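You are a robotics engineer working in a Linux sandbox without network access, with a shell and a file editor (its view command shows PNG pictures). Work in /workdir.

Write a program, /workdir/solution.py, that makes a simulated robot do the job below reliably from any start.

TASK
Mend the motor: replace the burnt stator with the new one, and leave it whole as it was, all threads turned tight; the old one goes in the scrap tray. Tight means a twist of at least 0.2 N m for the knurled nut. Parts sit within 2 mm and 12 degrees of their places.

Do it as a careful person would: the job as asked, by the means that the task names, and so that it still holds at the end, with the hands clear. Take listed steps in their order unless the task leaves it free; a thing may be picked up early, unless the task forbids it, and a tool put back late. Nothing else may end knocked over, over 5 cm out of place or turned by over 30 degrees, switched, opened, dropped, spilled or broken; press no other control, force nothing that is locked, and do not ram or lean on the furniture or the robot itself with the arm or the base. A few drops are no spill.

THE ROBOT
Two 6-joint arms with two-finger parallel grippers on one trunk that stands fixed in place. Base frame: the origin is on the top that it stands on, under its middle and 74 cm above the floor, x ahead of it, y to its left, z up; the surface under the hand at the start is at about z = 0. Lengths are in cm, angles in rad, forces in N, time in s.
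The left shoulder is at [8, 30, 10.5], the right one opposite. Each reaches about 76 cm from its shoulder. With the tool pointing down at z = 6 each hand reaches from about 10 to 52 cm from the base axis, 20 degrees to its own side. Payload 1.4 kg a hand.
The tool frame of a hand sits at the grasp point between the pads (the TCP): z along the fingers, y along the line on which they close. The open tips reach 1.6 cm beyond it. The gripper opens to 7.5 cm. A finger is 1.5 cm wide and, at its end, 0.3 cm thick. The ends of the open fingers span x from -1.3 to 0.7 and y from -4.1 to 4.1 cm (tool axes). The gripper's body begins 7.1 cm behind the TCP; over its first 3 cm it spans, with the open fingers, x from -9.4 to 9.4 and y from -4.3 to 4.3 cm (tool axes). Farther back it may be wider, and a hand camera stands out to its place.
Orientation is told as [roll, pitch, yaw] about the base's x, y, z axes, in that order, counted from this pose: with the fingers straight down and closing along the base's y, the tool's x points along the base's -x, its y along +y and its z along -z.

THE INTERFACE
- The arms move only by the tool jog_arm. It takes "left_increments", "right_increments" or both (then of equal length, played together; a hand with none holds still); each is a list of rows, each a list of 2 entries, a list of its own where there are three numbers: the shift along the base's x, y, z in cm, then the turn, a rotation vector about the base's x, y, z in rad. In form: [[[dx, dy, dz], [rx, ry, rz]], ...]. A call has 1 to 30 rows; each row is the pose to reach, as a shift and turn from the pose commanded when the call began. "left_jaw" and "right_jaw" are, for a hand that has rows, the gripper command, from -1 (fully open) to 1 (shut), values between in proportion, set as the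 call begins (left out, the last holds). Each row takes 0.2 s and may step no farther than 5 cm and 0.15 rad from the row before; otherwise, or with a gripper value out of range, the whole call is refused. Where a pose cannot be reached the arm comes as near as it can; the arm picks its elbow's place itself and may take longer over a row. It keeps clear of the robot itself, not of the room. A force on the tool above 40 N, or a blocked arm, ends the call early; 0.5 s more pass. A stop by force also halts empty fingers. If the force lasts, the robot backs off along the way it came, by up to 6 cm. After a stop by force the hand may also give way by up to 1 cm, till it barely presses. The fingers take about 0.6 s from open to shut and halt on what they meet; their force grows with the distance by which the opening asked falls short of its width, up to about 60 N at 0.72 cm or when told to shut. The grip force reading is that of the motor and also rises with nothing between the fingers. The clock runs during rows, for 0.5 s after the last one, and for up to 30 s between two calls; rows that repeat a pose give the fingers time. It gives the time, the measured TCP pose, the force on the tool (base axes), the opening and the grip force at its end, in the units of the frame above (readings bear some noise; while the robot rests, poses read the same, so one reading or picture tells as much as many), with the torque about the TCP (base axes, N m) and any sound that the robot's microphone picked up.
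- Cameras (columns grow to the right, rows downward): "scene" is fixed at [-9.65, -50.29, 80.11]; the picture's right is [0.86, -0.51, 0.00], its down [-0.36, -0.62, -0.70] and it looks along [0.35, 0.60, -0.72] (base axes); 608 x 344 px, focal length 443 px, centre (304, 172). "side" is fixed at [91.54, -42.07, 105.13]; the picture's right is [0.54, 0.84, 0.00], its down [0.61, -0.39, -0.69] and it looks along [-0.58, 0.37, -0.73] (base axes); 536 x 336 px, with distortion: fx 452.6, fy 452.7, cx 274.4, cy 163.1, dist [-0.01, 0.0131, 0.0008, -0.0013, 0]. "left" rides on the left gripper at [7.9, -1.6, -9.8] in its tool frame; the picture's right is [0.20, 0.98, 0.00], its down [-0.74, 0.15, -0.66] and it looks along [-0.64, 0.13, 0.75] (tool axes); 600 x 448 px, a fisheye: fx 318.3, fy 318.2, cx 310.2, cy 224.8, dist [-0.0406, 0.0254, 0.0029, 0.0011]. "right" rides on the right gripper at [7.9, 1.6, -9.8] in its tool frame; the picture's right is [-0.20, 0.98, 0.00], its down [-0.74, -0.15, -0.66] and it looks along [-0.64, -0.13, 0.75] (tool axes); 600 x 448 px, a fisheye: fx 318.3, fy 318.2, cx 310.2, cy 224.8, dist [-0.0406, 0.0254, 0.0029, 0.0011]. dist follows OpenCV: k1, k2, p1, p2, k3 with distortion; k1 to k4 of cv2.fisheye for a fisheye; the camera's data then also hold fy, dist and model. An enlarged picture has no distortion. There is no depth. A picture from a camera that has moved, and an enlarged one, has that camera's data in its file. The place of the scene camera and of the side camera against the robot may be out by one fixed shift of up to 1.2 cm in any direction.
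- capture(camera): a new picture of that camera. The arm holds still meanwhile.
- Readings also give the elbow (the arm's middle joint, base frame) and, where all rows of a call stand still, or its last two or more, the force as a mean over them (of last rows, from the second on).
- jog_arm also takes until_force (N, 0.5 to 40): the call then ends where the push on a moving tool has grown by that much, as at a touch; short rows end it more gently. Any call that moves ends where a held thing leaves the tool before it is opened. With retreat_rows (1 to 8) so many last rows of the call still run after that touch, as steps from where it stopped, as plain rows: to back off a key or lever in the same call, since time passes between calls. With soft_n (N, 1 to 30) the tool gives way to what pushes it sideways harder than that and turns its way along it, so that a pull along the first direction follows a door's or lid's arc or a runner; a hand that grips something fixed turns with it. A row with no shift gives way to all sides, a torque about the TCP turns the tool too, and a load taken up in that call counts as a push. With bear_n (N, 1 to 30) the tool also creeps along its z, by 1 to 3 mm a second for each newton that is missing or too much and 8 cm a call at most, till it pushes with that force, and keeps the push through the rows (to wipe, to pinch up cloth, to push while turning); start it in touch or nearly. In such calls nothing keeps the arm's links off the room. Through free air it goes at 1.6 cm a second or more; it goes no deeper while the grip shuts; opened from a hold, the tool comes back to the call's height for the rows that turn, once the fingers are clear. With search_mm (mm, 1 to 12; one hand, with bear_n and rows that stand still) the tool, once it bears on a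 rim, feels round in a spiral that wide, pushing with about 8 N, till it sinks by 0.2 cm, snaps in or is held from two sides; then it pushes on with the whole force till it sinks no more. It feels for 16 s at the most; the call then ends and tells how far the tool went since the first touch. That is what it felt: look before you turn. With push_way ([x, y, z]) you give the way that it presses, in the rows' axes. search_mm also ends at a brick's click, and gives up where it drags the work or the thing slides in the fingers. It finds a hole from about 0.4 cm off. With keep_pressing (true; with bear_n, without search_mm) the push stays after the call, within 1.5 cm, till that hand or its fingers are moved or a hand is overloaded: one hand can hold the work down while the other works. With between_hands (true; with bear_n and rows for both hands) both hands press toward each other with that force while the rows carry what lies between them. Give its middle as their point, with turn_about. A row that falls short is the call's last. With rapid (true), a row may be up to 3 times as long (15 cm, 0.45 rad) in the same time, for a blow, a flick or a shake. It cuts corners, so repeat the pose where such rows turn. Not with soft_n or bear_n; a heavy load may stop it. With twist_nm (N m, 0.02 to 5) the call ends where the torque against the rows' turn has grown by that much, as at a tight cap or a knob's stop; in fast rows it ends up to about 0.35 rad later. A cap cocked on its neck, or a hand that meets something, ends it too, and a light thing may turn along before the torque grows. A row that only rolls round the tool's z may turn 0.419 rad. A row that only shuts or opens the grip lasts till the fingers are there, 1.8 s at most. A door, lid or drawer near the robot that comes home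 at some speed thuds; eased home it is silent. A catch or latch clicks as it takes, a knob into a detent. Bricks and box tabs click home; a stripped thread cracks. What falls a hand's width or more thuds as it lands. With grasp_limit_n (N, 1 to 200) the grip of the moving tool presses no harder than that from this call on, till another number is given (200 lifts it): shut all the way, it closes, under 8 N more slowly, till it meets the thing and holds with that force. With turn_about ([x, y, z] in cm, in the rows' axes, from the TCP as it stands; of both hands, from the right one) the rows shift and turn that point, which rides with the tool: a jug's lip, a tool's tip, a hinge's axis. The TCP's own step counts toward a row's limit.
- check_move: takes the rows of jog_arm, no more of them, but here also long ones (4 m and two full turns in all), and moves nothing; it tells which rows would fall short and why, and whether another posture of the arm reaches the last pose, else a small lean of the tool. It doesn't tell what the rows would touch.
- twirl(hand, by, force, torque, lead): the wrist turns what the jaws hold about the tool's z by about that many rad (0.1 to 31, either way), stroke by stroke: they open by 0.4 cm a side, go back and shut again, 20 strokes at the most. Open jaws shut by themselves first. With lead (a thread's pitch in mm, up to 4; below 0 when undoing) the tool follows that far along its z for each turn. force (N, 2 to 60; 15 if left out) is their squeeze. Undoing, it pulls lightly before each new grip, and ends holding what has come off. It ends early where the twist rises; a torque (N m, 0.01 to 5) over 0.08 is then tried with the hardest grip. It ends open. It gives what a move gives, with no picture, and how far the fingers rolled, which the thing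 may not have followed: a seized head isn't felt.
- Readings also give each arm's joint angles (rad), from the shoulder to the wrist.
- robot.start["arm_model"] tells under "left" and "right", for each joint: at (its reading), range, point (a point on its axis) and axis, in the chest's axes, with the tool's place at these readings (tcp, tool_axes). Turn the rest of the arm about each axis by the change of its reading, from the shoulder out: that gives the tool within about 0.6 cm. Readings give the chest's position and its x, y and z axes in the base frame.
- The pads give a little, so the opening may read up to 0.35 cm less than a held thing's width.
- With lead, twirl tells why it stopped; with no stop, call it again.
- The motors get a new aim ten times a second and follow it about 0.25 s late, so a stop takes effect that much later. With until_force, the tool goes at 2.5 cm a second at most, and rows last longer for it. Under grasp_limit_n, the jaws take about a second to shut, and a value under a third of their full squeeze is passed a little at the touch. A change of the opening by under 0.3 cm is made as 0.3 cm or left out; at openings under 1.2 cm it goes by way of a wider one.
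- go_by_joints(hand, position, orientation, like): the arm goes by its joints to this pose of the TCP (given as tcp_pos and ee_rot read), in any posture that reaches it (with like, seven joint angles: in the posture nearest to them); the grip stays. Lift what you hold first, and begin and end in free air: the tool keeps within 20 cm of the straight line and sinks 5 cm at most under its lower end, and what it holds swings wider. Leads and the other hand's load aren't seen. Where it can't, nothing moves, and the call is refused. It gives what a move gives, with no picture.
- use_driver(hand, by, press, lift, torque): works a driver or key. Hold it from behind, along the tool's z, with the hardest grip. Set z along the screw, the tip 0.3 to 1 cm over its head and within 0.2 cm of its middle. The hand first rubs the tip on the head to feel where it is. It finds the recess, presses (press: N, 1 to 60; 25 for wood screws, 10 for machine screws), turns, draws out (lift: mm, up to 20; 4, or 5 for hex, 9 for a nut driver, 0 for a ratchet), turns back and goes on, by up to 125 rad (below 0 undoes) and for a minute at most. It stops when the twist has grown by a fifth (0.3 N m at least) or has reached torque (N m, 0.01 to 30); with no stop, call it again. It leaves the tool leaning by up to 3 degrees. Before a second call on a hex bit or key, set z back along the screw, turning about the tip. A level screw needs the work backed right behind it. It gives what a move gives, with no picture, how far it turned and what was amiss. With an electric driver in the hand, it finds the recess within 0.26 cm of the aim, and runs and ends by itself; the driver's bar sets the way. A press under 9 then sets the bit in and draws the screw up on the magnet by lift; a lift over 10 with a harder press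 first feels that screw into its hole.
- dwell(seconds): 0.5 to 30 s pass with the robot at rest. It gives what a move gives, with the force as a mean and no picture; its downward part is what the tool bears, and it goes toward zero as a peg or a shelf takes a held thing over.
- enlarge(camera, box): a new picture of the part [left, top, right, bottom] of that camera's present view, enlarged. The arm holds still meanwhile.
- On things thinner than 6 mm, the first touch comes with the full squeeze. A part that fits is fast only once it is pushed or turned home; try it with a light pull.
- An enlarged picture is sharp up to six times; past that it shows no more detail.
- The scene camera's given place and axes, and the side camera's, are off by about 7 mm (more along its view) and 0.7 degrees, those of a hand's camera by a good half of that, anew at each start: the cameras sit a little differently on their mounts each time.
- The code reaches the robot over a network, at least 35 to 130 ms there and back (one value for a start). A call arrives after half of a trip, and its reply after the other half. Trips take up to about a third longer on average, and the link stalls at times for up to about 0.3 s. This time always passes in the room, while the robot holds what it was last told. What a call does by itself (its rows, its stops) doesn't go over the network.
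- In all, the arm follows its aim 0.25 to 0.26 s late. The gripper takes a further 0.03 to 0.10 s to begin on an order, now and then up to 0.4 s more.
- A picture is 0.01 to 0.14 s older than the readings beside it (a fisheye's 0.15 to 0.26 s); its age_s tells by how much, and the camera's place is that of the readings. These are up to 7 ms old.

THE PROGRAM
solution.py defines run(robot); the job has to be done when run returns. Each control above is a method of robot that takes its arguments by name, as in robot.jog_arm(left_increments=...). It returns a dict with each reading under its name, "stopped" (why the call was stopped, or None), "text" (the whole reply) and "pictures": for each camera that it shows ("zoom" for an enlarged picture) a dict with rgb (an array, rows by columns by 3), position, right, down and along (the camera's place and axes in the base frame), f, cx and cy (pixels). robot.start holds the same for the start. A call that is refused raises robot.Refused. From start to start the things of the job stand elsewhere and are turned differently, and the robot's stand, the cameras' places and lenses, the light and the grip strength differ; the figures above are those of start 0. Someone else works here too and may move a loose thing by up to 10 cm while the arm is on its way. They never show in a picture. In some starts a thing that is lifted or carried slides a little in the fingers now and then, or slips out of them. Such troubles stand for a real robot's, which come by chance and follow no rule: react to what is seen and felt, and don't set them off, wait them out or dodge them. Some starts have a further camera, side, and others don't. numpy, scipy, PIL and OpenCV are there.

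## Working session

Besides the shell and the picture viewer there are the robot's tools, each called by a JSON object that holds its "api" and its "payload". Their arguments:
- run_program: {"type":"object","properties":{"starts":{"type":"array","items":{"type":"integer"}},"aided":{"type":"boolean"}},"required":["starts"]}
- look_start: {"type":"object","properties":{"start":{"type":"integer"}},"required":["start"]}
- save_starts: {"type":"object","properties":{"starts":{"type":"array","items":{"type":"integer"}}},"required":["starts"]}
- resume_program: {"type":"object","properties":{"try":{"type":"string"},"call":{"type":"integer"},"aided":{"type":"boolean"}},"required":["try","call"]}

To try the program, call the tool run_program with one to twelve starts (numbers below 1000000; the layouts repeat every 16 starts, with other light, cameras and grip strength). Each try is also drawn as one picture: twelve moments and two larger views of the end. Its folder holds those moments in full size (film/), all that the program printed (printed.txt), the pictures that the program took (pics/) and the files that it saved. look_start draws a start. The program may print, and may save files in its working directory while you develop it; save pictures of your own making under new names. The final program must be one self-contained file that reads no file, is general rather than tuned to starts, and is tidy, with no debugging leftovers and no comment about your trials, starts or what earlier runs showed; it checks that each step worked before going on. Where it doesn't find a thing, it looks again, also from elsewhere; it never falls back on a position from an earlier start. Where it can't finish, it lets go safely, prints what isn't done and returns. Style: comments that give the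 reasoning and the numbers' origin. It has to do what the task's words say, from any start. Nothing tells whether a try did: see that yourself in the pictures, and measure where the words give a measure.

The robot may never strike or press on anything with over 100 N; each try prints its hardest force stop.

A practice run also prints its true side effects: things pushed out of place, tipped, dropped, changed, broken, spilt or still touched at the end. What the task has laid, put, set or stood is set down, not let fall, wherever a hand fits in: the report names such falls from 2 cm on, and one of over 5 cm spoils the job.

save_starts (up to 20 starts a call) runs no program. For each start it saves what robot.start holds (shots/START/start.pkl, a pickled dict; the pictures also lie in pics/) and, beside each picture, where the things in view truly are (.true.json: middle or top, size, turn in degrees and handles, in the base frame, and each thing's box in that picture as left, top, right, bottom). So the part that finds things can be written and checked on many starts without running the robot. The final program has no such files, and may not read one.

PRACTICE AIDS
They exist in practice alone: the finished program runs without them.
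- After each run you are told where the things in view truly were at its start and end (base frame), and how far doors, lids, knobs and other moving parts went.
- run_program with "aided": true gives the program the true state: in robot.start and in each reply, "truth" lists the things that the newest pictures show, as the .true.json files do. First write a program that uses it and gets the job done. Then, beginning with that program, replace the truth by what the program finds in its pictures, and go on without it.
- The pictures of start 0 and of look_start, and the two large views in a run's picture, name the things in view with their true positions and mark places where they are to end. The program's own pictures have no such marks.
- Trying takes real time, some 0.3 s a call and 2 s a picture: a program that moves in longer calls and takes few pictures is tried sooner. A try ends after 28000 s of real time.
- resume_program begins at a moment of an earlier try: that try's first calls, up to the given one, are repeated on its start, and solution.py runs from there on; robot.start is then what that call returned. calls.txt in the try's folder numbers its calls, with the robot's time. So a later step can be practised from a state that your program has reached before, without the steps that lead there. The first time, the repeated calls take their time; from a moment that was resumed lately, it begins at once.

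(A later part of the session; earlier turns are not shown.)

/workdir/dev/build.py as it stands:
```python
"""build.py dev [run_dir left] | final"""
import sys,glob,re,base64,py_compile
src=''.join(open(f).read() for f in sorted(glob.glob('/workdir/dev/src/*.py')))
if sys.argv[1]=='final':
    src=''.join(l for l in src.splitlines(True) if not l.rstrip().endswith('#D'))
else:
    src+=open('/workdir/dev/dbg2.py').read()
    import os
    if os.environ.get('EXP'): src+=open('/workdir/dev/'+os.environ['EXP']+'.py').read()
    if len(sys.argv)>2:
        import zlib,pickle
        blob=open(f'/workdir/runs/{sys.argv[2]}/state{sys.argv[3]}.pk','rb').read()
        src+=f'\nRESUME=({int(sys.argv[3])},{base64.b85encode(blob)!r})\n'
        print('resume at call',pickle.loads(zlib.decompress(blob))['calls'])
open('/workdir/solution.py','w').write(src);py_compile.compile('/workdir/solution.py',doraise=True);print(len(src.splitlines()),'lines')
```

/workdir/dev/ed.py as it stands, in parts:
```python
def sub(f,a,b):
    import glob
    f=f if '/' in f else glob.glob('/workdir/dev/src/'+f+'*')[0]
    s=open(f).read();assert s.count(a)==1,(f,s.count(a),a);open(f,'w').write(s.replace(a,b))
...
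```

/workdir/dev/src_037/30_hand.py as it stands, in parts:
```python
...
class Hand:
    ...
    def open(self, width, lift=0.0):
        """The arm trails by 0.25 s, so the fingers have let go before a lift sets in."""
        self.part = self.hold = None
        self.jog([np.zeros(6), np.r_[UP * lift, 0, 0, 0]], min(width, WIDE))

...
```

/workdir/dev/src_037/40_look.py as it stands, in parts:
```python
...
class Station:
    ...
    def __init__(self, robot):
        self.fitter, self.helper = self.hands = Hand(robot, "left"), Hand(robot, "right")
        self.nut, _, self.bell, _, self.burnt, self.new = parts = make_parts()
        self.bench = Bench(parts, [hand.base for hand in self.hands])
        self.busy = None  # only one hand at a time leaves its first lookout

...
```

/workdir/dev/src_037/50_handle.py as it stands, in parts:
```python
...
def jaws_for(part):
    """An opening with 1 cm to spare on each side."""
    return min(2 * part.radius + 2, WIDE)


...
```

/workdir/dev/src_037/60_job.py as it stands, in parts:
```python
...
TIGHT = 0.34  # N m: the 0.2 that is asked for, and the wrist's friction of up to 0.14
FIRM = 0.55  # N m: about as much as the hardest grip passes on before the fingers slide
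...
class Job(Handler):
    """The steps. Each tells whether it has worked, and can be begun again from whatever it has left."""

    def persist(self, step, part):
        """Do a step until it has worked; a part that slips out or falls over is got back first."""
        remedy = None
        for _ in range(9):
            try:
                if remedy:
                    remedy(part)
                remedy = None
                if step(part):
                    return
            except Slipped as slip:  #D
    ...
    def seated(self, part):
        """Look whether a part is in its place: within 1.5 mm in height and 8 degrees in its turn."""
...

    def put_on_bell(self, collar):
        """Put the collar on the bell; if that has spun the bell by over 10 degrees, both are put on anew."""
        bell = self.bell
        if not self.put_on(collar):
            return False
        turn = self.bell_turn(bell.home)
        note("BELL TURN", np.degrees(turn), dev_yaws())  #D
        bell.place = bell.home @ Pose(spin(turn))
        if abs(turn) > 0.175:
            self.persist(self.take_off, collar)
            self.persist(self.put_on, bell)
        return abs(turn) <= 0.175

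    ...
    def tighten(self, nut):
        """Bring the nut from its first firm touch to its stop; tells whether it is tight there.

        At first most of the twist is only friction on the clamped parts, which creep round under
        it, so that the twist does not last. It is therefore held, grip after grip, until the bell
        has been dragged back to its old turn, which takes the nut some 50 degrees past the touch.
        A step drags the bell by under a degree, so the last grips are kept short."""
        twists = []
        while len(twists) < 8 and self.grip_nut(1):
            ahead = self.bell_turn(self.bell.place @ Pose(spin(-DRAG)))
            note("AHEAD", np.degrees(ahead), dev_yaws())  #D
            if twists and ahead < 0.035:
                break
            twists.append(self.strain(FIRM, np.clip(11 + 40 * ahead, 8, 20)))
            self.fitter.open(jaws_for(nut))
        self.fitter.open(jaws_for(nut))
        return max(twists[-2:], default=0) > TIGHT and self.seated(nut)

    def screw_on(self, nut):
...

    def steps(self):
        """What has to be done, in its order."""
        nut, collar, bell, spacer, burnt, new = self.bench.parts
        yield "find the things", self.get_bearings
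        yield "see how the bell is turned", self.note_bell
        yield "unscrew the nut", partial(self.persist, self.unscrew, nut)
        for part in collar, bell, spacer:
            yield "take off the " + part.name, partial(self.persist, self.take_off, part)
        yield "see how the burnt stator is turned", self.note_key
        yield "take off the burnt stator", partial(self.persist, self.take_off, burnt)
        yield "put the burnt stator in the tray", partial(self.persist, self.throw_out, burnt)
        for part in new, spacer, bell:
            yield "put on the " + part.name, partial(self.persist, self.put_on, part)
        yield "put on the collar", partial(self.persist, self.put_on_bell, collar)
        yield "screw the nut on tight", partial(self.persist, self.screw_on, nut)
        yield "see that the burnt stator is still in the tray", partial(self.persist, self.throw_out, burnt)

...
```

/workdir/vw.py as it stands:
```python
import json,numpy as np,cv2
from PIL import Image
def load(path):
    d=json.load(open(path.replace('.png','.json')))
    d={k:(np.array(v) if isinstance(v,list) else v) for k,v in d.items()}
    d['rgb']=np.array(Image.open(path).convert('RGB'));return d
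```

```bash
cd /workdir/dev; cat ed.py; python3 - <<'E'
from ed import *
sub('40','self.nut, _, self.bell, _, self.burnt, self.new = parts','self.nut, self.collar, self.bell, _, self.burnt, self.new = parts')
sub('60','''    def put_on_bell(self, collar):
''','''    def reopen(self):
        """Take off nut and collar, as far as they are on, and put the bell on anew."""
        for step, part in (self.unscrew, self.nut), (self.take_off, self.collar), (self.put_on, self.bell):
            self.persist(step, part)

    def put_collar_on(self, collar):
''')
sub('60','''            self.persist(self.take_off, collar)
            self.persist(self.put_on, bell)
        return abs(turn)''','''            self.reopen()
        return abs(turn)''')
sub('60','self.put_on_bell, collar','self.put_collar_on, collar')
sub('60','''whatever it has left."""

''','''whatever it has left."""

    twist = 0.0  # the greatest twist that the nut was last tightened with

''')
sub('60','''        self.fitter.open(jaws_for(nut))
        return max(twists[-2:], default=0) > TIGHT and self.seated(nut)
''','''        self.fitter.open(jaws_for(nut))
        self.twist = max(twists, default=0)
        return max(twists[-2:], default=0) > TIGHT and self.seated(nut)
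''')
sub('60','''    def steps(self):
''','''    def make_firm(self):
        """A nut that has dragged the bell back without the twist nearing FIRM is tight, but with little
        to spare, as the parts under it still give way. They are then put on anew, twice at the most."""
        for _ in range(2):
            if self.twist < 0.9 * FIRM:
                self.reopen()
                self.persist(self.put_collar_on, self.collar)
                self.persist(self.screw_on, self.nut)

    def steps(self):
''')
sub('60','''        yield "see that the burnt stator is still''','''        yield "see that the nut sits firmly", self.make_firm
        yield "see that the burnt stator is still''')
E
for r in 037_start286 036_start277 037_start285; do mkdir -p ../runs/x$r; cp ../runs/$r/state1.pk ../runs/x$r/state2.pk; done
python3 build.py dev x037_start286 2
```

```text
def sub(f,a,b):
    import glob
    f=f if '/' in f else glob.glob('/workdir/dev/src/'+f+'*')[0]
    s=open(f).read();assert s.count(a)==1,(f,s.count(a),a);open(f,'w').write(s.replace(a,b))
def between(f,a,b,new):
    import glob
    f=f if '/' in f else glob.glob('/workdir/dev/src/'+f+'*')[0]
    s=open(f).read();assert s.count(a)==1,(f,s.count(a),a);i=s.index(a);j=s.index(b,i+1) if b else len(s);open(f,'w').write(s[:i]+new+s[j:])
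resume at call 837
2020 lines
```

{"api": "resume_program", "payload": {"try": "037_start286", "call": 837, "aided": true}}

```text
start 286: the program ran to its end; ended at 1760 s after 576 calls; force stops 0; side effects: none; picture: runs/039_start286/film.png
truly, at the start (base frame, cm): new stator middle [38.3, -8.6, 1.1], turned -130.0 degrees; purple rotor bell middle [31.0, 8.0, 6.1], turned -90.0 degrees; red collar middle [31.0, 8.0, 8.7], turned -90.0 degrees; knurled nut middle [31.0, 8.0, 9.8], turned -90.0 degrees; mend scrap top [19.0, -12.2, 0.4], turned -101.0 degrees; leaflet middle [49.8, 18.1, 13.3], turned -88.0 degrees; scrap tray middle [19.0, -12.2, 1.1], turned -101.0 degrees
truly, at the end (base frame, cm): new stator middle [31.0, 8.0, 5.4], turned -97.0 degrees; brass spacer middle [31.0, 7.9, 7.0], turned -118.0 degrees; purple rotor bell middle [31.0, 7.9, 6.1], turned -90.0 degrees; red collar middle [31.0, 8.0, 8.7], turned -143.0 degrees; knurled nut middle [31.0, 8.0, 9.8], turned 174.0 degrees; burnt stator middle [19.1, -12.3, 1.5], turned -178.0 degrees; mend scrap top [19.0, -12.2, 0.4], turned -101.0 degrees; scrap tray middle [19.0, -12.2, 1.1], turned -101.0 degrees; leaflet middle [49.8, 18.1, 13.3], turned -88.0 degrees
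```

```bash
cd /workdir; grep -E "STEP|STRAIN|AHEAD|BELL TURN|PICK|PUT ON|SEATED|SEEK|SLIP|START NUT|pull" runs/039_start286/log.txt | sed 's/  */ /g' | cut -c1-170; cd dev; python3 build.py dev x037_start285 2
```

```text
[838 1010s] STEP see that the nut sits firmly
[898 1126s] pull 0.06
[908 1144s] pull 0.04
[920 1164s] pull 0.02
[929 1183s] pull 0.01
[939 1201s] pull 0.02
[948 1219s] pull 0.02
[959 1238s] pull 0.68
[976 1256s] PICK collar left (5, 0.17) [30.97 7.62 8.33]
[1009 1289s] SEEK bell [30.95 7.59 4.05]
[1014 1295s] SEATED? bell [0.02 0.01 0.02] -20.31
[1014 1295s] PICK bell left (4, 0.17) [30.98 7.6 4.07]
[1029 1310s] PUT ON bell
[1085 1342s] SEATED? bell [-0.03 -0.02 0.05] 0.00
[1085 1342s] PICK collar left (5, 0.17) [30.16 30.04 -0.1 ]
[1101 1361s] PUT ON collar
[1128 1379s] SEATED? collar [ 0.01 -0.01 0.06] 0.00
[1129 1379s] BELL TURN -0.36 spac-106 bell-70 coll-116 nut34z0.7
[1129 1379s] PICK nut left (0, 0.17) [30.06 22.09 -0.12]
[1143 1396s] START NUT
[1163 1418s] pull 0.03
[1276 1620s] STRAIN 0.00 0.19 0.27 0.32 0.35 0.24 0.33 0.42 0.30 0.38 0.32
[1283 1626s] AHEAD 14.34 spac-109 bell-75 coll-123 nut-165z9.8
[1321 1665s] STRAIN 0.00 0.13 0.20 0.21 0.28 0.35 0.38 0.45 0.51 0.55 0.42 0.58 0.41 0.59 0.42 0.54 0.52 0.51 0.50 0.46 0.47
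[1330 1673s] AHEAD 6.17 spac-114 bell-84 coll-135 nut-177z9.8
[1360 1702s] STRAIN 0.00 0.28 0.46 0.47 0.44 0.43 0.39 0.31 0.29 0.19 0.21 0.32 0.47 0.49 0.55 0.45
[1369 1710s] AHEAD 2.14 spac-116 bell-87 coll-140 nut178z9.8
[1393 1734s] STRAIN 0.00 0.30 0.54 0.57 0.47 0.53 0.52 0.50 0.47 0.39 0.39 0.34 0.24
[1403 1741s] AHEAD -1.41 spac-118 bell-90 coll-143 nut174z9.8
[1406 1743s] SEATED? nut [ 0.04 -0.01 0.01] -0.00
[1406 1743s] STEP see that the burnt stator is still in the tray
resume at call 937
2020 lines
```

{"api": "resume_program", "payload": {"try": "037_start285", "call": 937, "aided": true}}

```text
start 285: the program ran to its end; ended at 1892 s after 666 calls; force stops 0; side effects: none; picture: runs/040_start285/film.png
truly, at the start (base frame, cm): new stator middle [36.8, 8.7, 1.1], turned -120.0 degrees; brass spacer middle [36.0, 23.0, 7.0], turned -90.0 degrees; purple rotor bell middle [36.0, 23.0, 6.1], turned -90.0 degrees; red collar middle [36.0, 23.0, 8.7], turned -90.0 degrees; knurled nut middle [36.0, 23.0, 9.8], turned -90.0 degrees; burnt stator middle [36.0, 23.0, 5.4], turned -90.0 degrees; mend scrap top [23.2, -7.2, 0.4], turned -92.0 degrees; leaflet middle [55.1, 32.4, 13.3], turned -89.0 degrees; scrap tray middle [23.2, -7.2, 1.1], turned -92.0 degrees
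truly, at the end (base frame, cm): new stator middle [36.0, 23.0, 5.4], turned -97.0 degrees; brass spacer middle [36.0, 23.0, 7.0], turned -108.0 degrees; purple rotor bell middle [36.0, 23.0, 6.1], turned -93.0 degrees; red collar middle [36.0, 23.0, 8.7], turned -129.0 degrees; knurled nut middle [36.0, 23.0, 9.8], turned -161.0 degrees; burnt stator middle [23.3, -7.4, 1.5], turned 150.0 degrees; mend scrap top [23.2, -7.2, 0.4], turned -92.0 degrees; leaflet middle [55.1, 32.4, 13.3], turned -89.0 degrees; scrap tray middle [23.2, -7.2, 1.1], turned -92.0 degrees
```

```bash
cd /workdir; cat runs/040_start285/printed.txt; grep -E "STEP|STRAIN|AHEAD|BELL TURN|PICK|PUT ON|SEATED|SEEK|SLIP|START NUT|pull" runs/040_start285/log.txt | sed 's/  */ /g' | cut -c1-170
```

```text
[938 1049s] STEP see that the nut sits firmly
[1056 1265s] pull 0.01
[1068 1285s] pull 0.04
[1078 1303s] pull 0.02
[1087 1320s] pull 0.05
[1098 1339s] pull 0.04
[1109 1358s] pull 0.07
[1121 1377s] pull 0.92
[1138 1395s] PICK collar left (6, 0.17) [35.97 22.32 8.32]
[1172 1427s] SEEK bell [35.94 22.35 4.05]
[1180 1434s] SEATED? bell [-0.02 0. -0.04] -8.27
[1180 1434s] PICK bell left (5, 0.17) [35.92 22.35 4.01]
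[1199 1452s] PUT ON bell
[1260 1484s] SEATED? bell [-0.02 0. -0.02] -4.70
[1260 1484s] PICK collar left (6, 0.17) [32.22 43.92 0.08]
[1272 1499s] PUT ON collar
[1302 1518s] SEATED? collar [ 0.02 -0.01 0.06] 0.00
[1303 1518s] BELL TURN -5.34 spac-95 bell-73 coll-102 nut61z0.7
[1303 1518s] PICK nut left (0, 0.17) [31.99 36.1 0.05]
[1315 1533s] START NUT
[1344 1558s] pull 0.04
[1455 1751s] STRAIN 0.00 0.12 0.25 0.24 0.32 0.31 0.38 0.33 0.40 0.27 0.36
[1463 1757s] AHEAD 17.10 spac-98 bell-79 coll-109 nut-140z9.8
[1504 1795s] STRAIN 0.00 0.19 0.19 0.15 0.25 0.30 0.34 0.34 0.40 0.47 0.52 0.51 0.47 0.45 0.43 0.40 0.38 0.37 0.35 0.28 0.27
[1514 1803s] AHEAD 11.99 spac-103 bell-86 coll-119 nut-151z9.8
[1552 1839s] STRAIN 0.00 0.30 0.35 0.42 0.35 0.38 0.28 0.25 0.22 0.14 0.26 0.33 0.40 0.48 0.51 0.55 0.43 0.52 0.49 0.43
[1559 1845s] AHEAD 3.44 spac-106 bell-91 coll-126 nut-158z9.8
[1586 1870s] STRAIN 0.00 0.27 0.47 0.53 0.50 0.44 0.44 0.39 0.37 0.35 0.26 0.22 0.14 0.21
[1593 1875s] AHEAD 1.54 spac-108 bell-93 coll-129 nut-161z9.8
[1596 1876s] SEATED? nut [ 0.04 -0.03 0.04] -0.00
[1596 1876s] STEP see that the burnt stator is still in the tray
```

```bash
cd /workdir/dev; rm -rf ../runs/x03*; cp -r src src_040; python3 build.py final; python3 lint.py; grep -nE "note\(|truth|open\(['\"]|pickle|dev_|Spy|#D|print\(" ../solution.py; awk 'NF==0{b++; if(b>2) print "blank run", NR; next}{b=0}' ../solution.py; cp ../solution.py final_041.py
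```

```text
1914 lines
attrs never read set()
unused in turn {'view', 'T', 'shaft'}
unused in topness {'view', 'T'}
unused in turn {'shaft'}
unused in outline {'eye'}
unused in find {'sigma', 'shaft'}
no doc: []
1910:        print("Stopped: %s. Not done: %s." % (trouble, "; ".join(name for name, _ in steps)))
1914:        print("The hands are not clear: %s." % trouble)
```

{"api": "run_program", "payload": {"starts": [304,305,306,307,308,309,310,311,312,313,314,315], "aided": false}}

```text
start 304: the program ran to its end; ended at 1037 s after 887 calls; force stops 0; side effects: none; picture: runs/041_start304/film.png
truly, at the start (base frame, cm): new stator middle [37.6, -2.0, 1.1], turned -40.0 degrees; brass spacer middle [31.0, 13.0, 7.0], turned -90.0 degrees; purple rotor bell middle [31.0, 13.0, 6.1], turned -90.0 degrees; red collar middle [31.0, 13.0, 8.7], turned -90.0 degrees; knurled nut middle [31.0, 13.0, 9.8], turned -90.0 degrees; burnt stator middle [31.0, 13.0, 5.4], turned -90.0 degrees; mend scrap top [20.3, -16.9, 0.4], turned -101.0 degrees; leaflet middle [54.0, 15.5, 13.3], turned -86.0 degrees; scrap tray middle [20.3, -16.9, 1.1], turned -101.0 degrees
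truly, at the end (base frame, cm): new stator middle [31.0, 13.0, 5.4], turned -92.0 degrees; brass spacer middle [31.0, 13.0, 7.0], turned -102.0 degrees; purple rotor bell middle [31.0, 13.0, 6.1], turned -90.0 degrees; red collar middle [31.0, 13.0, 8.7], turned -118.0 degrees; knurled nut middle [31.0, 13.0, 9.8], turned 49.0 degrees; burnt stator middle [20.3, -17.2, 1.5], turned 180.0 degrees; mend scrap top [20.3, -16.9, 0.4], turned -101.0 degrees; scrap tray middle [20.3, -16.9, 1.1], turned -101.0 degrees; leaflet middle [54.0, 15.5, 13.3], turned -86.0 degrees

start 305: the program ran to its end; ended at 1072 s after 930 calls; force stops 0; side effects: none; picture: runs/041_start305/film.png
truly, at the start (base frame, cm): new stator middle [35.5, 25.0, 1.1], turned -179.0 degrees; brass spacer middle [31.0, 13.0, 7.0], turned -90.0 degrees; purple rotor bell middle [31.0, 13.0, 6.1], turned -90.0 degrees; red collar middle [31.0, 13.0, 8.7], turned -90.0 degrees; knurled nut middle [31.0, 13.0, 9.8], turned -90.0 degrees; burnt stator middle [31.0, 13.0, 5.4], turned -90.0 degrees; mend scrap top [27.8, -15.6, 0.4], turned 2.0 degrees; scrap tray middle [27.8, -15.6, 1.1], turned 2.0 degrees; leaflet middle [56.0, 10.4, 13.3], turned -91.0 degrees
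truly, at the end (base frame, cm): new stator middle [31.0, 13.0, 5.4], turned -93.0 degrees; brass spacer middle [31.0, 13.0, 7.0], turned -102.0 degrees; purple rotor bell middle [31.1, 13.0, 6.1], turned -89.0 degrees; red collar middle [31.0, 13.0, 8.7], turned -115.0 degrees; knurled nut middle [31.0, 13.0, 9.8], turned 52.0 degrees; burnt stator middle [28.1, -16.0, 1.5], turned -120.0 degrees; mend scrap top [27.8, -15.6, 0.4], turned 2.0 degrees; scrap tray middle [27.8, -15.6, 1.1], turned 2.0 degrees

start 306: the program ran to its end; ended at 1085 s after 966 calls; force stops 0; side effects: none; picture: runs/041_start306/film.png
truly, at the start (base frame, cm): new stator middle [37.8, 5.7, 1.1], turned -178.0 degrees; brass spacer middle [36.0, 18.0, 7.0], turned -90.0 degrees; purple rotor bell middle [36.0, 18.0, 6.1], turned -90.0 degrees; red collar middle [36.0, 18.0, 8.7], turned -90.0 degrees; knurled nut middle [36.0, 18.0, 9.8], turned -90.0 degrees; burnt stator middle [36.0, 18.0, 5.4], turned -90.0 degrees; mend scrap top [35.7, -16.4, 0.4], turned -79.0 degrees; leaflet middle [57.1, 33.0, 13.3], turned -93.0 degrees; scrap tray middle [35.7, -16.4, 1.1], turned -79.0 degrees
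truly, at the end (base frame, cm): new stator middle [36.0, 18.0, 5.4], turned -92.0 degrees; brass spacer middle [36.0, 18.0, 7.0], turned -100.0 degrees; purple rotor bell middle [35.9, 18.0, 6.1], turned -88.0 degrees; red collar middle [36.0, 18.0, 8.7], turned -116.0 degrees; knurled nut middle [36.0, 18.0, 9.8], turned -41.0 degrees; burnt stator middle [35.9, -16.3, 1.5], turned -151.0 degrees; mend scrap top [35.7, -16.4, 0.4], turned -79.0 degrees; scrap tray middle [35.7, -16.4, 1.1], turned -79.0 degrees; leaflet middle [57.1, 33.0, 13.3], turned -93.0 degrees

start 307: the program ran to its end; ended at 1072 s after 935 calls; force stops 0; side effects: none; picture: runs/041_start307/film.png
truly, at the start (base frame, cm): new stator middle [44.8, 28.4, 1.1], turned -99.0 degrees; brass spacer middle [36.0, 18.0, 7.0], turned -90.0 degrees; purple rotor bell middle [36.0, 18.0, 6.1], turned -90.0 degrees; red collar middle [36.0, 18.0, 8.7], turned -90.0 degrees; knurled nut middle [36.0, 18.0, 9.8], turned -90.0 degrees; burnt stator middle [36.0, 18.0, 5.4], turned -90.0 degrees; mend scrap top [28.9, -17.6, 0.4], turned -77.0 degrees; scrap tray middle [28.9, -17.6, 1.1], turned -77.0 degrees; leaflet middle [61.2, 24.4, 13.3], turned -90.0 degrees
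truly, at the end (base frame, cm): new stator middle [36.0, 18.0, 5.4], turned -92.0 degrees; brass spacer middle [36.0, 18.0, 7.0], turned -100.0 degrees; purple rotor bell middle [36.0, 18.0, 6.1], turned -90.0 degrees; red collar middle [35.9, 18.0, 8.7], turned -117.0 degrees; knurled nut middle [36.0, 18.0, 9.8], turned 54.0 degrees; burnt stator middle [28.7, -17.7, 1.5], turned -150.0 degrees; mend scrap top [28.9, -17.6, 0.4], turned -77.0 degrees; scrap tray middle [28.9, -17.6, 1.1], turned -77.0 degrees; leaflet middle [61.2, 24.4, 13.3], turned -90.0 degrees

start 308: the program ran to its end; ended at 1166 s after 954 calls; force stops 0; side effects: none; picture: runs/041_start308/film.png
truly, at the start (base frame, cm): new stator middle [38.2, -4.9, 1.1], turned 112.0 degrees; brass spacer middle [31.0, 13.0, 7.0], turned -90.0 degrees; purple rotor bell middle [31.0, 13.0, 6.1], turned -90.0 degrees; red collar middle [31.0, 13.0, 8.7], turned -90.0 degrees; knurled nut middle [31.0, 13.0, 9.8], turned -90.0 degrees; burnt stator middle [31.0, 13.0, 5.4], turned -90.0 degrees; mend scrap top [21.8, -10.7, 0.4], turned -73.0 degrees; leaflet middle [54.8, 9.5, 13.3], turned -85.0 degrees; scrap tray middle [21.8, -10.7, 1.1], turned -73.0 degrees
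truly, at the end (base frame, cm): new stator middle [31.0, 13.0, 5.4], turned -92.0 degrees; brass spacer middle [31.0, 13.0, 7.0], turned -101.0 degrees; purple rotor bell middle [31.0, 13.0, 6.1], turned -89.0 degrees; red collar middle [31.0, 12.9, 8.7], turned -119.0 degrees; knurled nut middle [31.0, 13.0, 9.8], turned 43.0 degrees; burnt stator middle [21.9, -10.8, 1.5], turned 151.0 degrees; mend scrap top [21.8, -10.7, 0.4], turned -73.0 degrees; scrap tray middle [21.8, -10.7, 1.1], turned -73.0 degrees

start 309: the program ran to its end; ended at 1067 s after 903 calls; force stops 0; side effects: none; picture: runs/041_start309/film.png
truly, at the start (base frame, cm): new stator middle [37.3, 4.8, 1.1], turned 90.0 degrees; brass spacer middle [36.0, 18.0, 7.0], turned -90.0 degrees; purple rotor bell middle [36.0, 18.0, 6.1], turned -90.0 degrees; red collar middle [36.0, 18.0, 8.7], turned -90.0 degrees; knurled nut middle [36.0, 18.0, 9.8], turned -90.0 degrees; burnt stator middle [36.0, 18.0, 5.4], turned -90.0 degrees; mend scrap top [37.9, -10.3, 0.4], turned -8.0 degrees; leaflet middle [56.2, 24.2, 13.3], turned -91.0 degrees; scrap tray middle [37.9, -10.3, 1.1], turned -8.0 degrees
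truly, at the end (base frame, cm): new stator middle [36.0, 18.0, 5.4], turned -92.0 degrees; brass spacer middle [36.0, 18.0, 7.0], turned -100.0 degrees; purple rotor bell middle [36.0, 18.0, 6.1], turned -89.0 degrees; red collar middle [36.0, 18.0, 8.7], turned -118.0 degrees; knurled nut middle [36.0, 18.0, 9.8], turned 14.0 degrees; burnt stator middle [38.0, -10.2, 1.5], turned -120.0 degrees; mend scrap top [37.9, -10.3, 0.4], turned -8.0 degrees; leaflet middle [56.2, 24.2, 13.3], turned -91.0 degrees; scrap tray middle [37.9, -10.3, 1.1], turned -8.0 degrees

start 310: the program ran to its end; ended at 1135 s after 963 calls; force stops 0; side effects: none; picture: runs/041_start310/film.png
truly, at the start (base frame, cm): new stator middle [45.3, 12.4, 1.1], turned 69.0 degrees; brass spacer middle [36.0, 18.0, 7.0], turned -90.0 degrees; purple rotor bell middle [36.0, 18.0, 6.1], turned -90.0 degrees; red collar middle [36.0, 18.0, 8.7], turned -90.0 degrees; knurled nut middle [36.0, 18.0, 9.8], turned -90.0 degrees; burnt stator middle [36.0, 18.0, 5.4], turned -90.0 degrees; mend scrap top [41.1, -7.0, 0.4], turned 162.0 degrees; leaflet middle [60.9, 23.0, 13.3], turned -90.0 degrees; scrap tray middle [41.1, -7.0, 1.1], turned 162.0 degrees
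truly, at the end (base frame, cm): new stator middle [36.0, 18.0, 5.4], turned -92.0 degrees; brass spacer middle [36.0, 18.0, 7.0], turned -102.0 degrees; purple rotor bell middle [36.0, 18.0, 6.1], turned -90.0 degrees; red collar middle [36.0, 18.0, 8.7], turned -118.0 degrees; knurled nut middle [36.0, 18.0, 9.8], turned 57.0 degrees; burnt stator middle [40.6, -7.9, 1.5], turned -180.0 degrees; mend scrap top [41.1, -7.0, 0.4], turned 162.0 degrees; scrap tray middle [41.1, -7.0, 1.1], turned 162.0 degrees; leaflet middle [60.9, 23.0, 13.3], turned -90.0 degrees

start 311: the program ran to its end; ended at 1107 s after 989 calls; force stops 0; side effects: none; picture: runs/041_start311/film.png
truly, at the start (base frame, cm): new stator middle [28.0, -3.6, 1.1], turned 121.0 degrees; purple rotor bell middle [36.0, 8.0, 6.1], turned -90.0 degrees; red collar middle [36.0, 8.0, 8.7], turned -90.0 degrees; knurled nut middle [36.0, 8.0, 9.8], turned -90.0 degrees; burnt stator middle [36.0, 8.0, 5.4], turned -90.0 degrees; mend scrap top [37.9, -26.4, 0.4], turned -70.0 degrees; scrap tray middle [37.9, -26.4, 1.1], turned -70.0 degrees; leaflet middle [54.0, 21.8, 13.3], turned -89.0 degrees
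truly, at the end (base frame, cm): new stator middle [36.0, 8.0, 5.4], turned -93.0 degrees; brass spacer middle [36.0, 8.0, 7.0], turned -103.0 degrees; purple rotor bell middle [36.0, 8.0, 6.1], turned -93.0 degrees; red collar middle [36.0, 8.0, 8.7], turned -120.0 degrees; knurled nut middle [36.0, 8.0, 9.8], turned 29.0 degrees; burnt stator middle [38.0, -26.4, 1.5], turned 179.0 degrees; mend scrap top [37.9, -26.4, 0.4], turned -70.0 degrees; scrap tray middle [37.9, -26.4, 1.1], turned -70.0 degrees; leaflet middle [54.0, 21.8, 13.3], turned -89.0 degrees

start 312: the program ran to its end; ended at 1082 s after 961 calls; force stops 0; side effects: none; picture: runs/041_start312/film.png
truly, at the start (base frame, cm): new stator middle [21.4, -9.5, 1.1], turned 140.0 degrees; purple rotor bell middle [26.0, 8.0, 6.1], turned -90.0 degrees; knurled nut middle [26.0, 8.0, 9.8], turned -90.0 degrees; mend scrap top [37.5, -23.7, 0.4], turned -110.0 degrees; scrap tray middle [37.5, -23.7, 1.1], turned -110.0 degrees; leaflet middle [49.3, 13.6, 13.3], turned -97.0 degrees
truly, at the end (base frame, cm): new stator middle [26.0, 8.0, 5.4], turned -92.0 degrees; brass spacer middle [26.0, 8.0, 7.0], turned -101.0 degrees; purple rotor bell middle [26.0, 8.0, 6.1], turned -90.0 degrees; red collar middle [26.0, 8.0, 8.7], turned -116.0 degrees; knurled nut middle [26.0, 8.0, 9.8], turned 64.0 degrees; burnt stator middle [37.5, -24.0, 1.5], turned 151.0 degrees; mend scrap top [37.5, -23.7, 0.4], turned -110.0 degrees; scrap tray middle [37.5, -23.7, 1.1], turned -110.0 degrees; leaflet middle [49.3, 13.6, 13.3], turned -97.0 degrees

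start 313: the program ran to its end; ended at 1049 s after 861 calls; force stops 0; side effects: none; picture: runs/041_start313/film.png
truly, at the start (base frame, cm): new stator middle [20.8, 5.6, 1.1], turned -82.0 degrees; brass spacer middle [31.0, 13.0, 7.0], turned -90.0 degrees; purple rotor bell middle [31.0, 13.0, 6.1], turned -90.0 degrees; red collar middle [31.0, 13.0, 8.7], turned -90.0 degrees; knurled nut middle [31.0, 13.0, 9.8], turned -90.0 degrees; burnt stator middle [31.0, 13.0, 5.4], turned -90.0 degrees; mend scrap top [30.6, -9.0, 0.4], turned -125.0 degrees; leaflet middle [55.6, 20.4, 13.3], turned -89.0 degrees; scrap tray middle [30.6, -9.0, 1.1], turned -125.0 degrees
truly, at the end (base frame, cm): new stator middle [31.0, 13.0, 5.4], turned -96.0 degrees; brass spacer middle [31.0, 13.0, 7.0], turned -106.0 degrees; purple rotor bell middle [31.0, 13.0, 6.1], turned -93.0 degrees; red collar middle [31.0, 13.0, 8.7], turned -120.0 degrees; knurled nut middle [31.0, 13.0, 9.8], turned 24.0 degrees; burnt stator middle [30.8, -9.2, 1.5], turned -179.0 degrees; mend scrap top [30.6, -9.0, 0.4], turned -125.0 degrees; scrap tray middle [30.6, -9.0, 1.1], turned -125.0 degrees; leaflet middle [55.6, 20.4, 13.3], turned -89.0 degrees

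start 314: the program ran to its end; ended at 1086 s after 921 calls; force stops 0; side effects: none; picture: runs/041_start314/film.png
truly, at the start (base frame, cm): new stator middle [23.1, -1.2, 1.1], turned -91.0 degrees; brass spacer middle [26.0, 13.0, 7.0], turned -90.0 degrees; purple rotor bell middle [26.0, 13.0, 6.1], turned -90.0 degrees; red collar middle [26.0, 13.0, 8.7], turned -90.0 degrees; knurled nut middle [26.0, 13.0, 9.8], turned -90.0 degrees; burnt stator middle [26.0, 13.0, 5.4], turned -90.0 degrees; mend scrap top [31.6, -22.5, 0.4], turned -98.0 degrees; scrap tray middle [31.6, -22.5, 1.1], turned -98.0 degrees; leaflet middle [46.6, 26.0, 13.3], turned -85.0 degrees
truly, at the end (base frame, cm): new stator middle [26.0, 13.0, 5.4], turned -92.0 degrees; brass spacer middle [26.0, 13.0, 7.0], turned -100.0 degrees; purple rotor bell middle [26.0, 13.0, 6.1], turned -90.0 degrees; red collar middle [26.0, 13.0, 8.7], turned -116.0 degrees; knurled nut middle [26.0, 13.0, 9.8], turned 59.0 degrees; burnt stator middle [32.2, -23.0, 1.5], turned -180.0 degrees; mend scrap top [31.6, -22.5, 0.4], turned -98.0 degrees; scrap tray middle [31.6, -22.5, 1.1], turned -98.0 degrees; leaflet middle [46.6, 26.0, 13.3], turned -85.0 degrees

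start 315: the program ran to its end; ended at 1145 s after 1038 calls; force stops 0; side effects: none; picture: runs/041_start315/film.png
truly, at the start (base frame, cm): new stator middle [23.8, 9.5, 1.1], turned -47.0 degrees; brass spacer middle [36.0, 18.0, 7.0], turned -90.0 degrees; purple rotor bell middle [36.0, 18.0, 6.1], turned -90.0 degrees; red collar middle [36.0, 18.0, 8.7], turned -90.0 degrees; knurled nut middle [36.0, 18.0, 9.8], turned -90.0 degrees; burnt stator middle [36.0, 18.0, 5.4], turned -90.0 degrees; mend scrap top [42.7, -17.0, 0.4], turned -112.0 degrees; scrap tray middle [42.7, -17.0, 1.1], turned -112.0 degrees; leaflet middle [55.9, 36.4, 13.3], turned -84.0 degrees
truly, at the end (base frame, cm): new stator middle [36.0, 18.0, 5.4], turned -92.0 degrees; brass spacer middle [36.0, 18.0, 7.0], turned -101.0 degrees; purple rotor bell middle [36.0, 18.0, 6.1], turned -89.0 degrees; red collar middle [36.0, 18.0, 8.7], turned -116.0 degrees; knurled nut middle [36.0, 18.0, 9.8], turned -34.0 degrees; burnt stator middle [42.5, -17.2, 1.5], turned 179.0 degrees; mend scrap top [42.7, -17.0, 0.4], turned -112.0 degrees; leaflet middle [55.9, 36.4, 13.3], turned -84.0 degrees; scrap tray middle [42.7, -17.0, 1.1], turned -112.0 degrees
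```

```bash
cd /workdir; wc -c runs/041_start*/printed.txt | head -13 | tr '\n' ' '; ls runs/041_start304; tail -30 runs/041_start304/calls.txt | cut -c1-220
```

```text
0 runs/041_start304/printed.txt 0 runs/041_start305/printed.txt 0 runs/041_start306/printed.txt 0 runs/041_start307/printed.txt 0 runs/041_start308/printed.txt 0 runs/041_start309/printed.txt 0 runs/041_start310/printed.txt 0 runs/041_start311/printed.txt 0 runs/041_start312/printed.txt 0 runs/041_start313/printed.txt 0 runs/041_start314/printed.txt 0 runs/041_start315/printed.txt 0 total calls.txt
film
film.png
pics
printed.txt
solution.py
858 995.8 s jog_arm
859 996.8 s dwell
860 998.9 s dwell
861 999.6 s jog_arm
862 1000.7 s dwell
863 1002.7 s dwell
864 1003.5 s jog_arm
865 1004.5 s dwell
866 1006.6 s dwell
867 1008.6 s dwell
868 1009.8 s jog_arm
869 1010.9 s jog_arm
870 1011.0 s capture
871 1011.1 s enlarge
872 1012.0 s jog_arm
873 1012.8 s jog_arm
874 1013.5 s jog_arm
875 1015.1 s jog_arm
876 1015.1 s enlarge
877 1016.3 s jog_arm
878 1016.4 s capture
879 1016.5 s enlarge
880 1017.6 s jog_arm
881 1018.4 s jog_arm
882 1024.2 s jog_arm
883 1029.9 s jog_arm
884 1030.0 s capture
885 1030.2 s enlarge
886 1031.3 s jog_arm
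887 1037.1 s jog_arm
```

View /workdir/runs/041_start312/film.png

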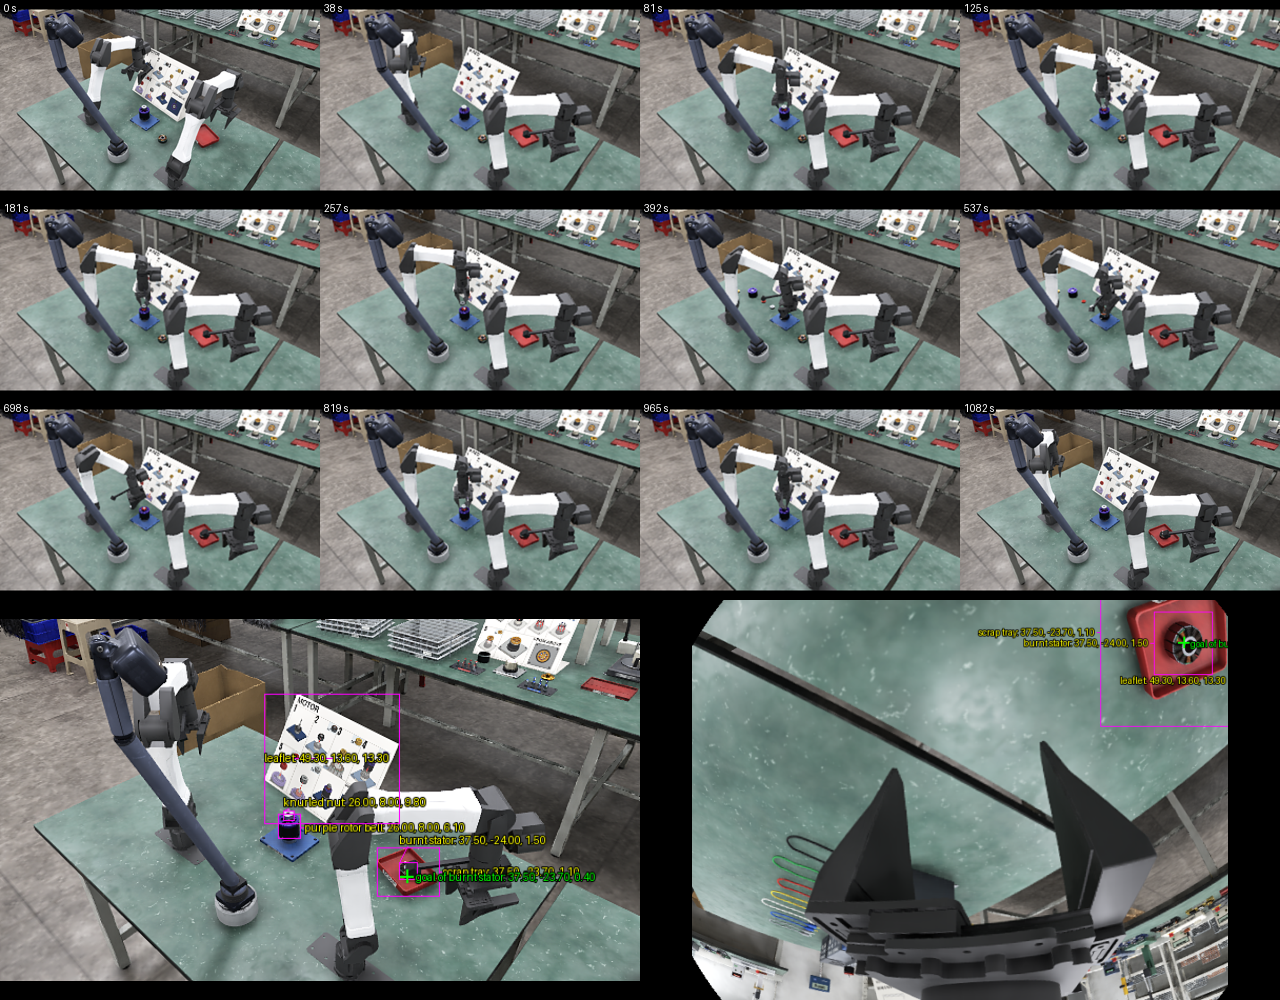

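```bash
cd /workdir; ls runs/041_start304/pics | head -8; ls runs/041_start304/pics | wc -l; cat runs/041_start304/pics/$(ls runs/041_start304/pics | grep json | sed -n 12p) | tr -d ' \n' | cut -c1-500; echo; cat dev/pv.py; head -5 runs/041_start304/calls.txt
```

```text
000_left.json
000_left.png
000_right.json
000_right.png
000_scene.json
000_scene.png
000_side.json
000_side.png
496
{"position":[19.1,-30.32,25.78],"right":[0.3547,0.9346,0.0267],"down":[0.6359,-0.262,0.7259],"along":[0.6855,-0.2406,-0.6873],"f":318.3,"cx":310.2,"cy":224.8,"fy":318.2,"dist":[-0.0406,0.0254,0.0029,0.0011],"model":"fisheye","age_s":0.237}

"""pv.py cols scale run:call ..."""
import sys;sys.path.insert(0,'/workdir/dev');sys.path.insert(1,'/workdir')
from vw import *;import os
os.path.exists("/workdir/pics/a.png") and os.remove("/workdir/pics/a.png")
cols,scale=int(sys.argv[1]),float(sys.argv[2]);ims=[]
for a in sys.argv[3:]:
    r,cs=a.split(':')
    for c in cs.split(','):
        im=np.array(Image.open(picpath(r,int(c))).convert('RGB'));im=cv2.resize(im,None,fx=scale,fy=scale,interpolation=cv2.INTER_AREA)
        cv2.putText(im,r+':'+c,(3,12),0,0.4,(255,255,0));ims.append(im)
save(ims,cols=cols)
1 2.6 s jog_arm
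2 5.2 s jog_arm
3 6.7 s jog_arm
4 6.8 s enlarge
5 6.9 s capture
```

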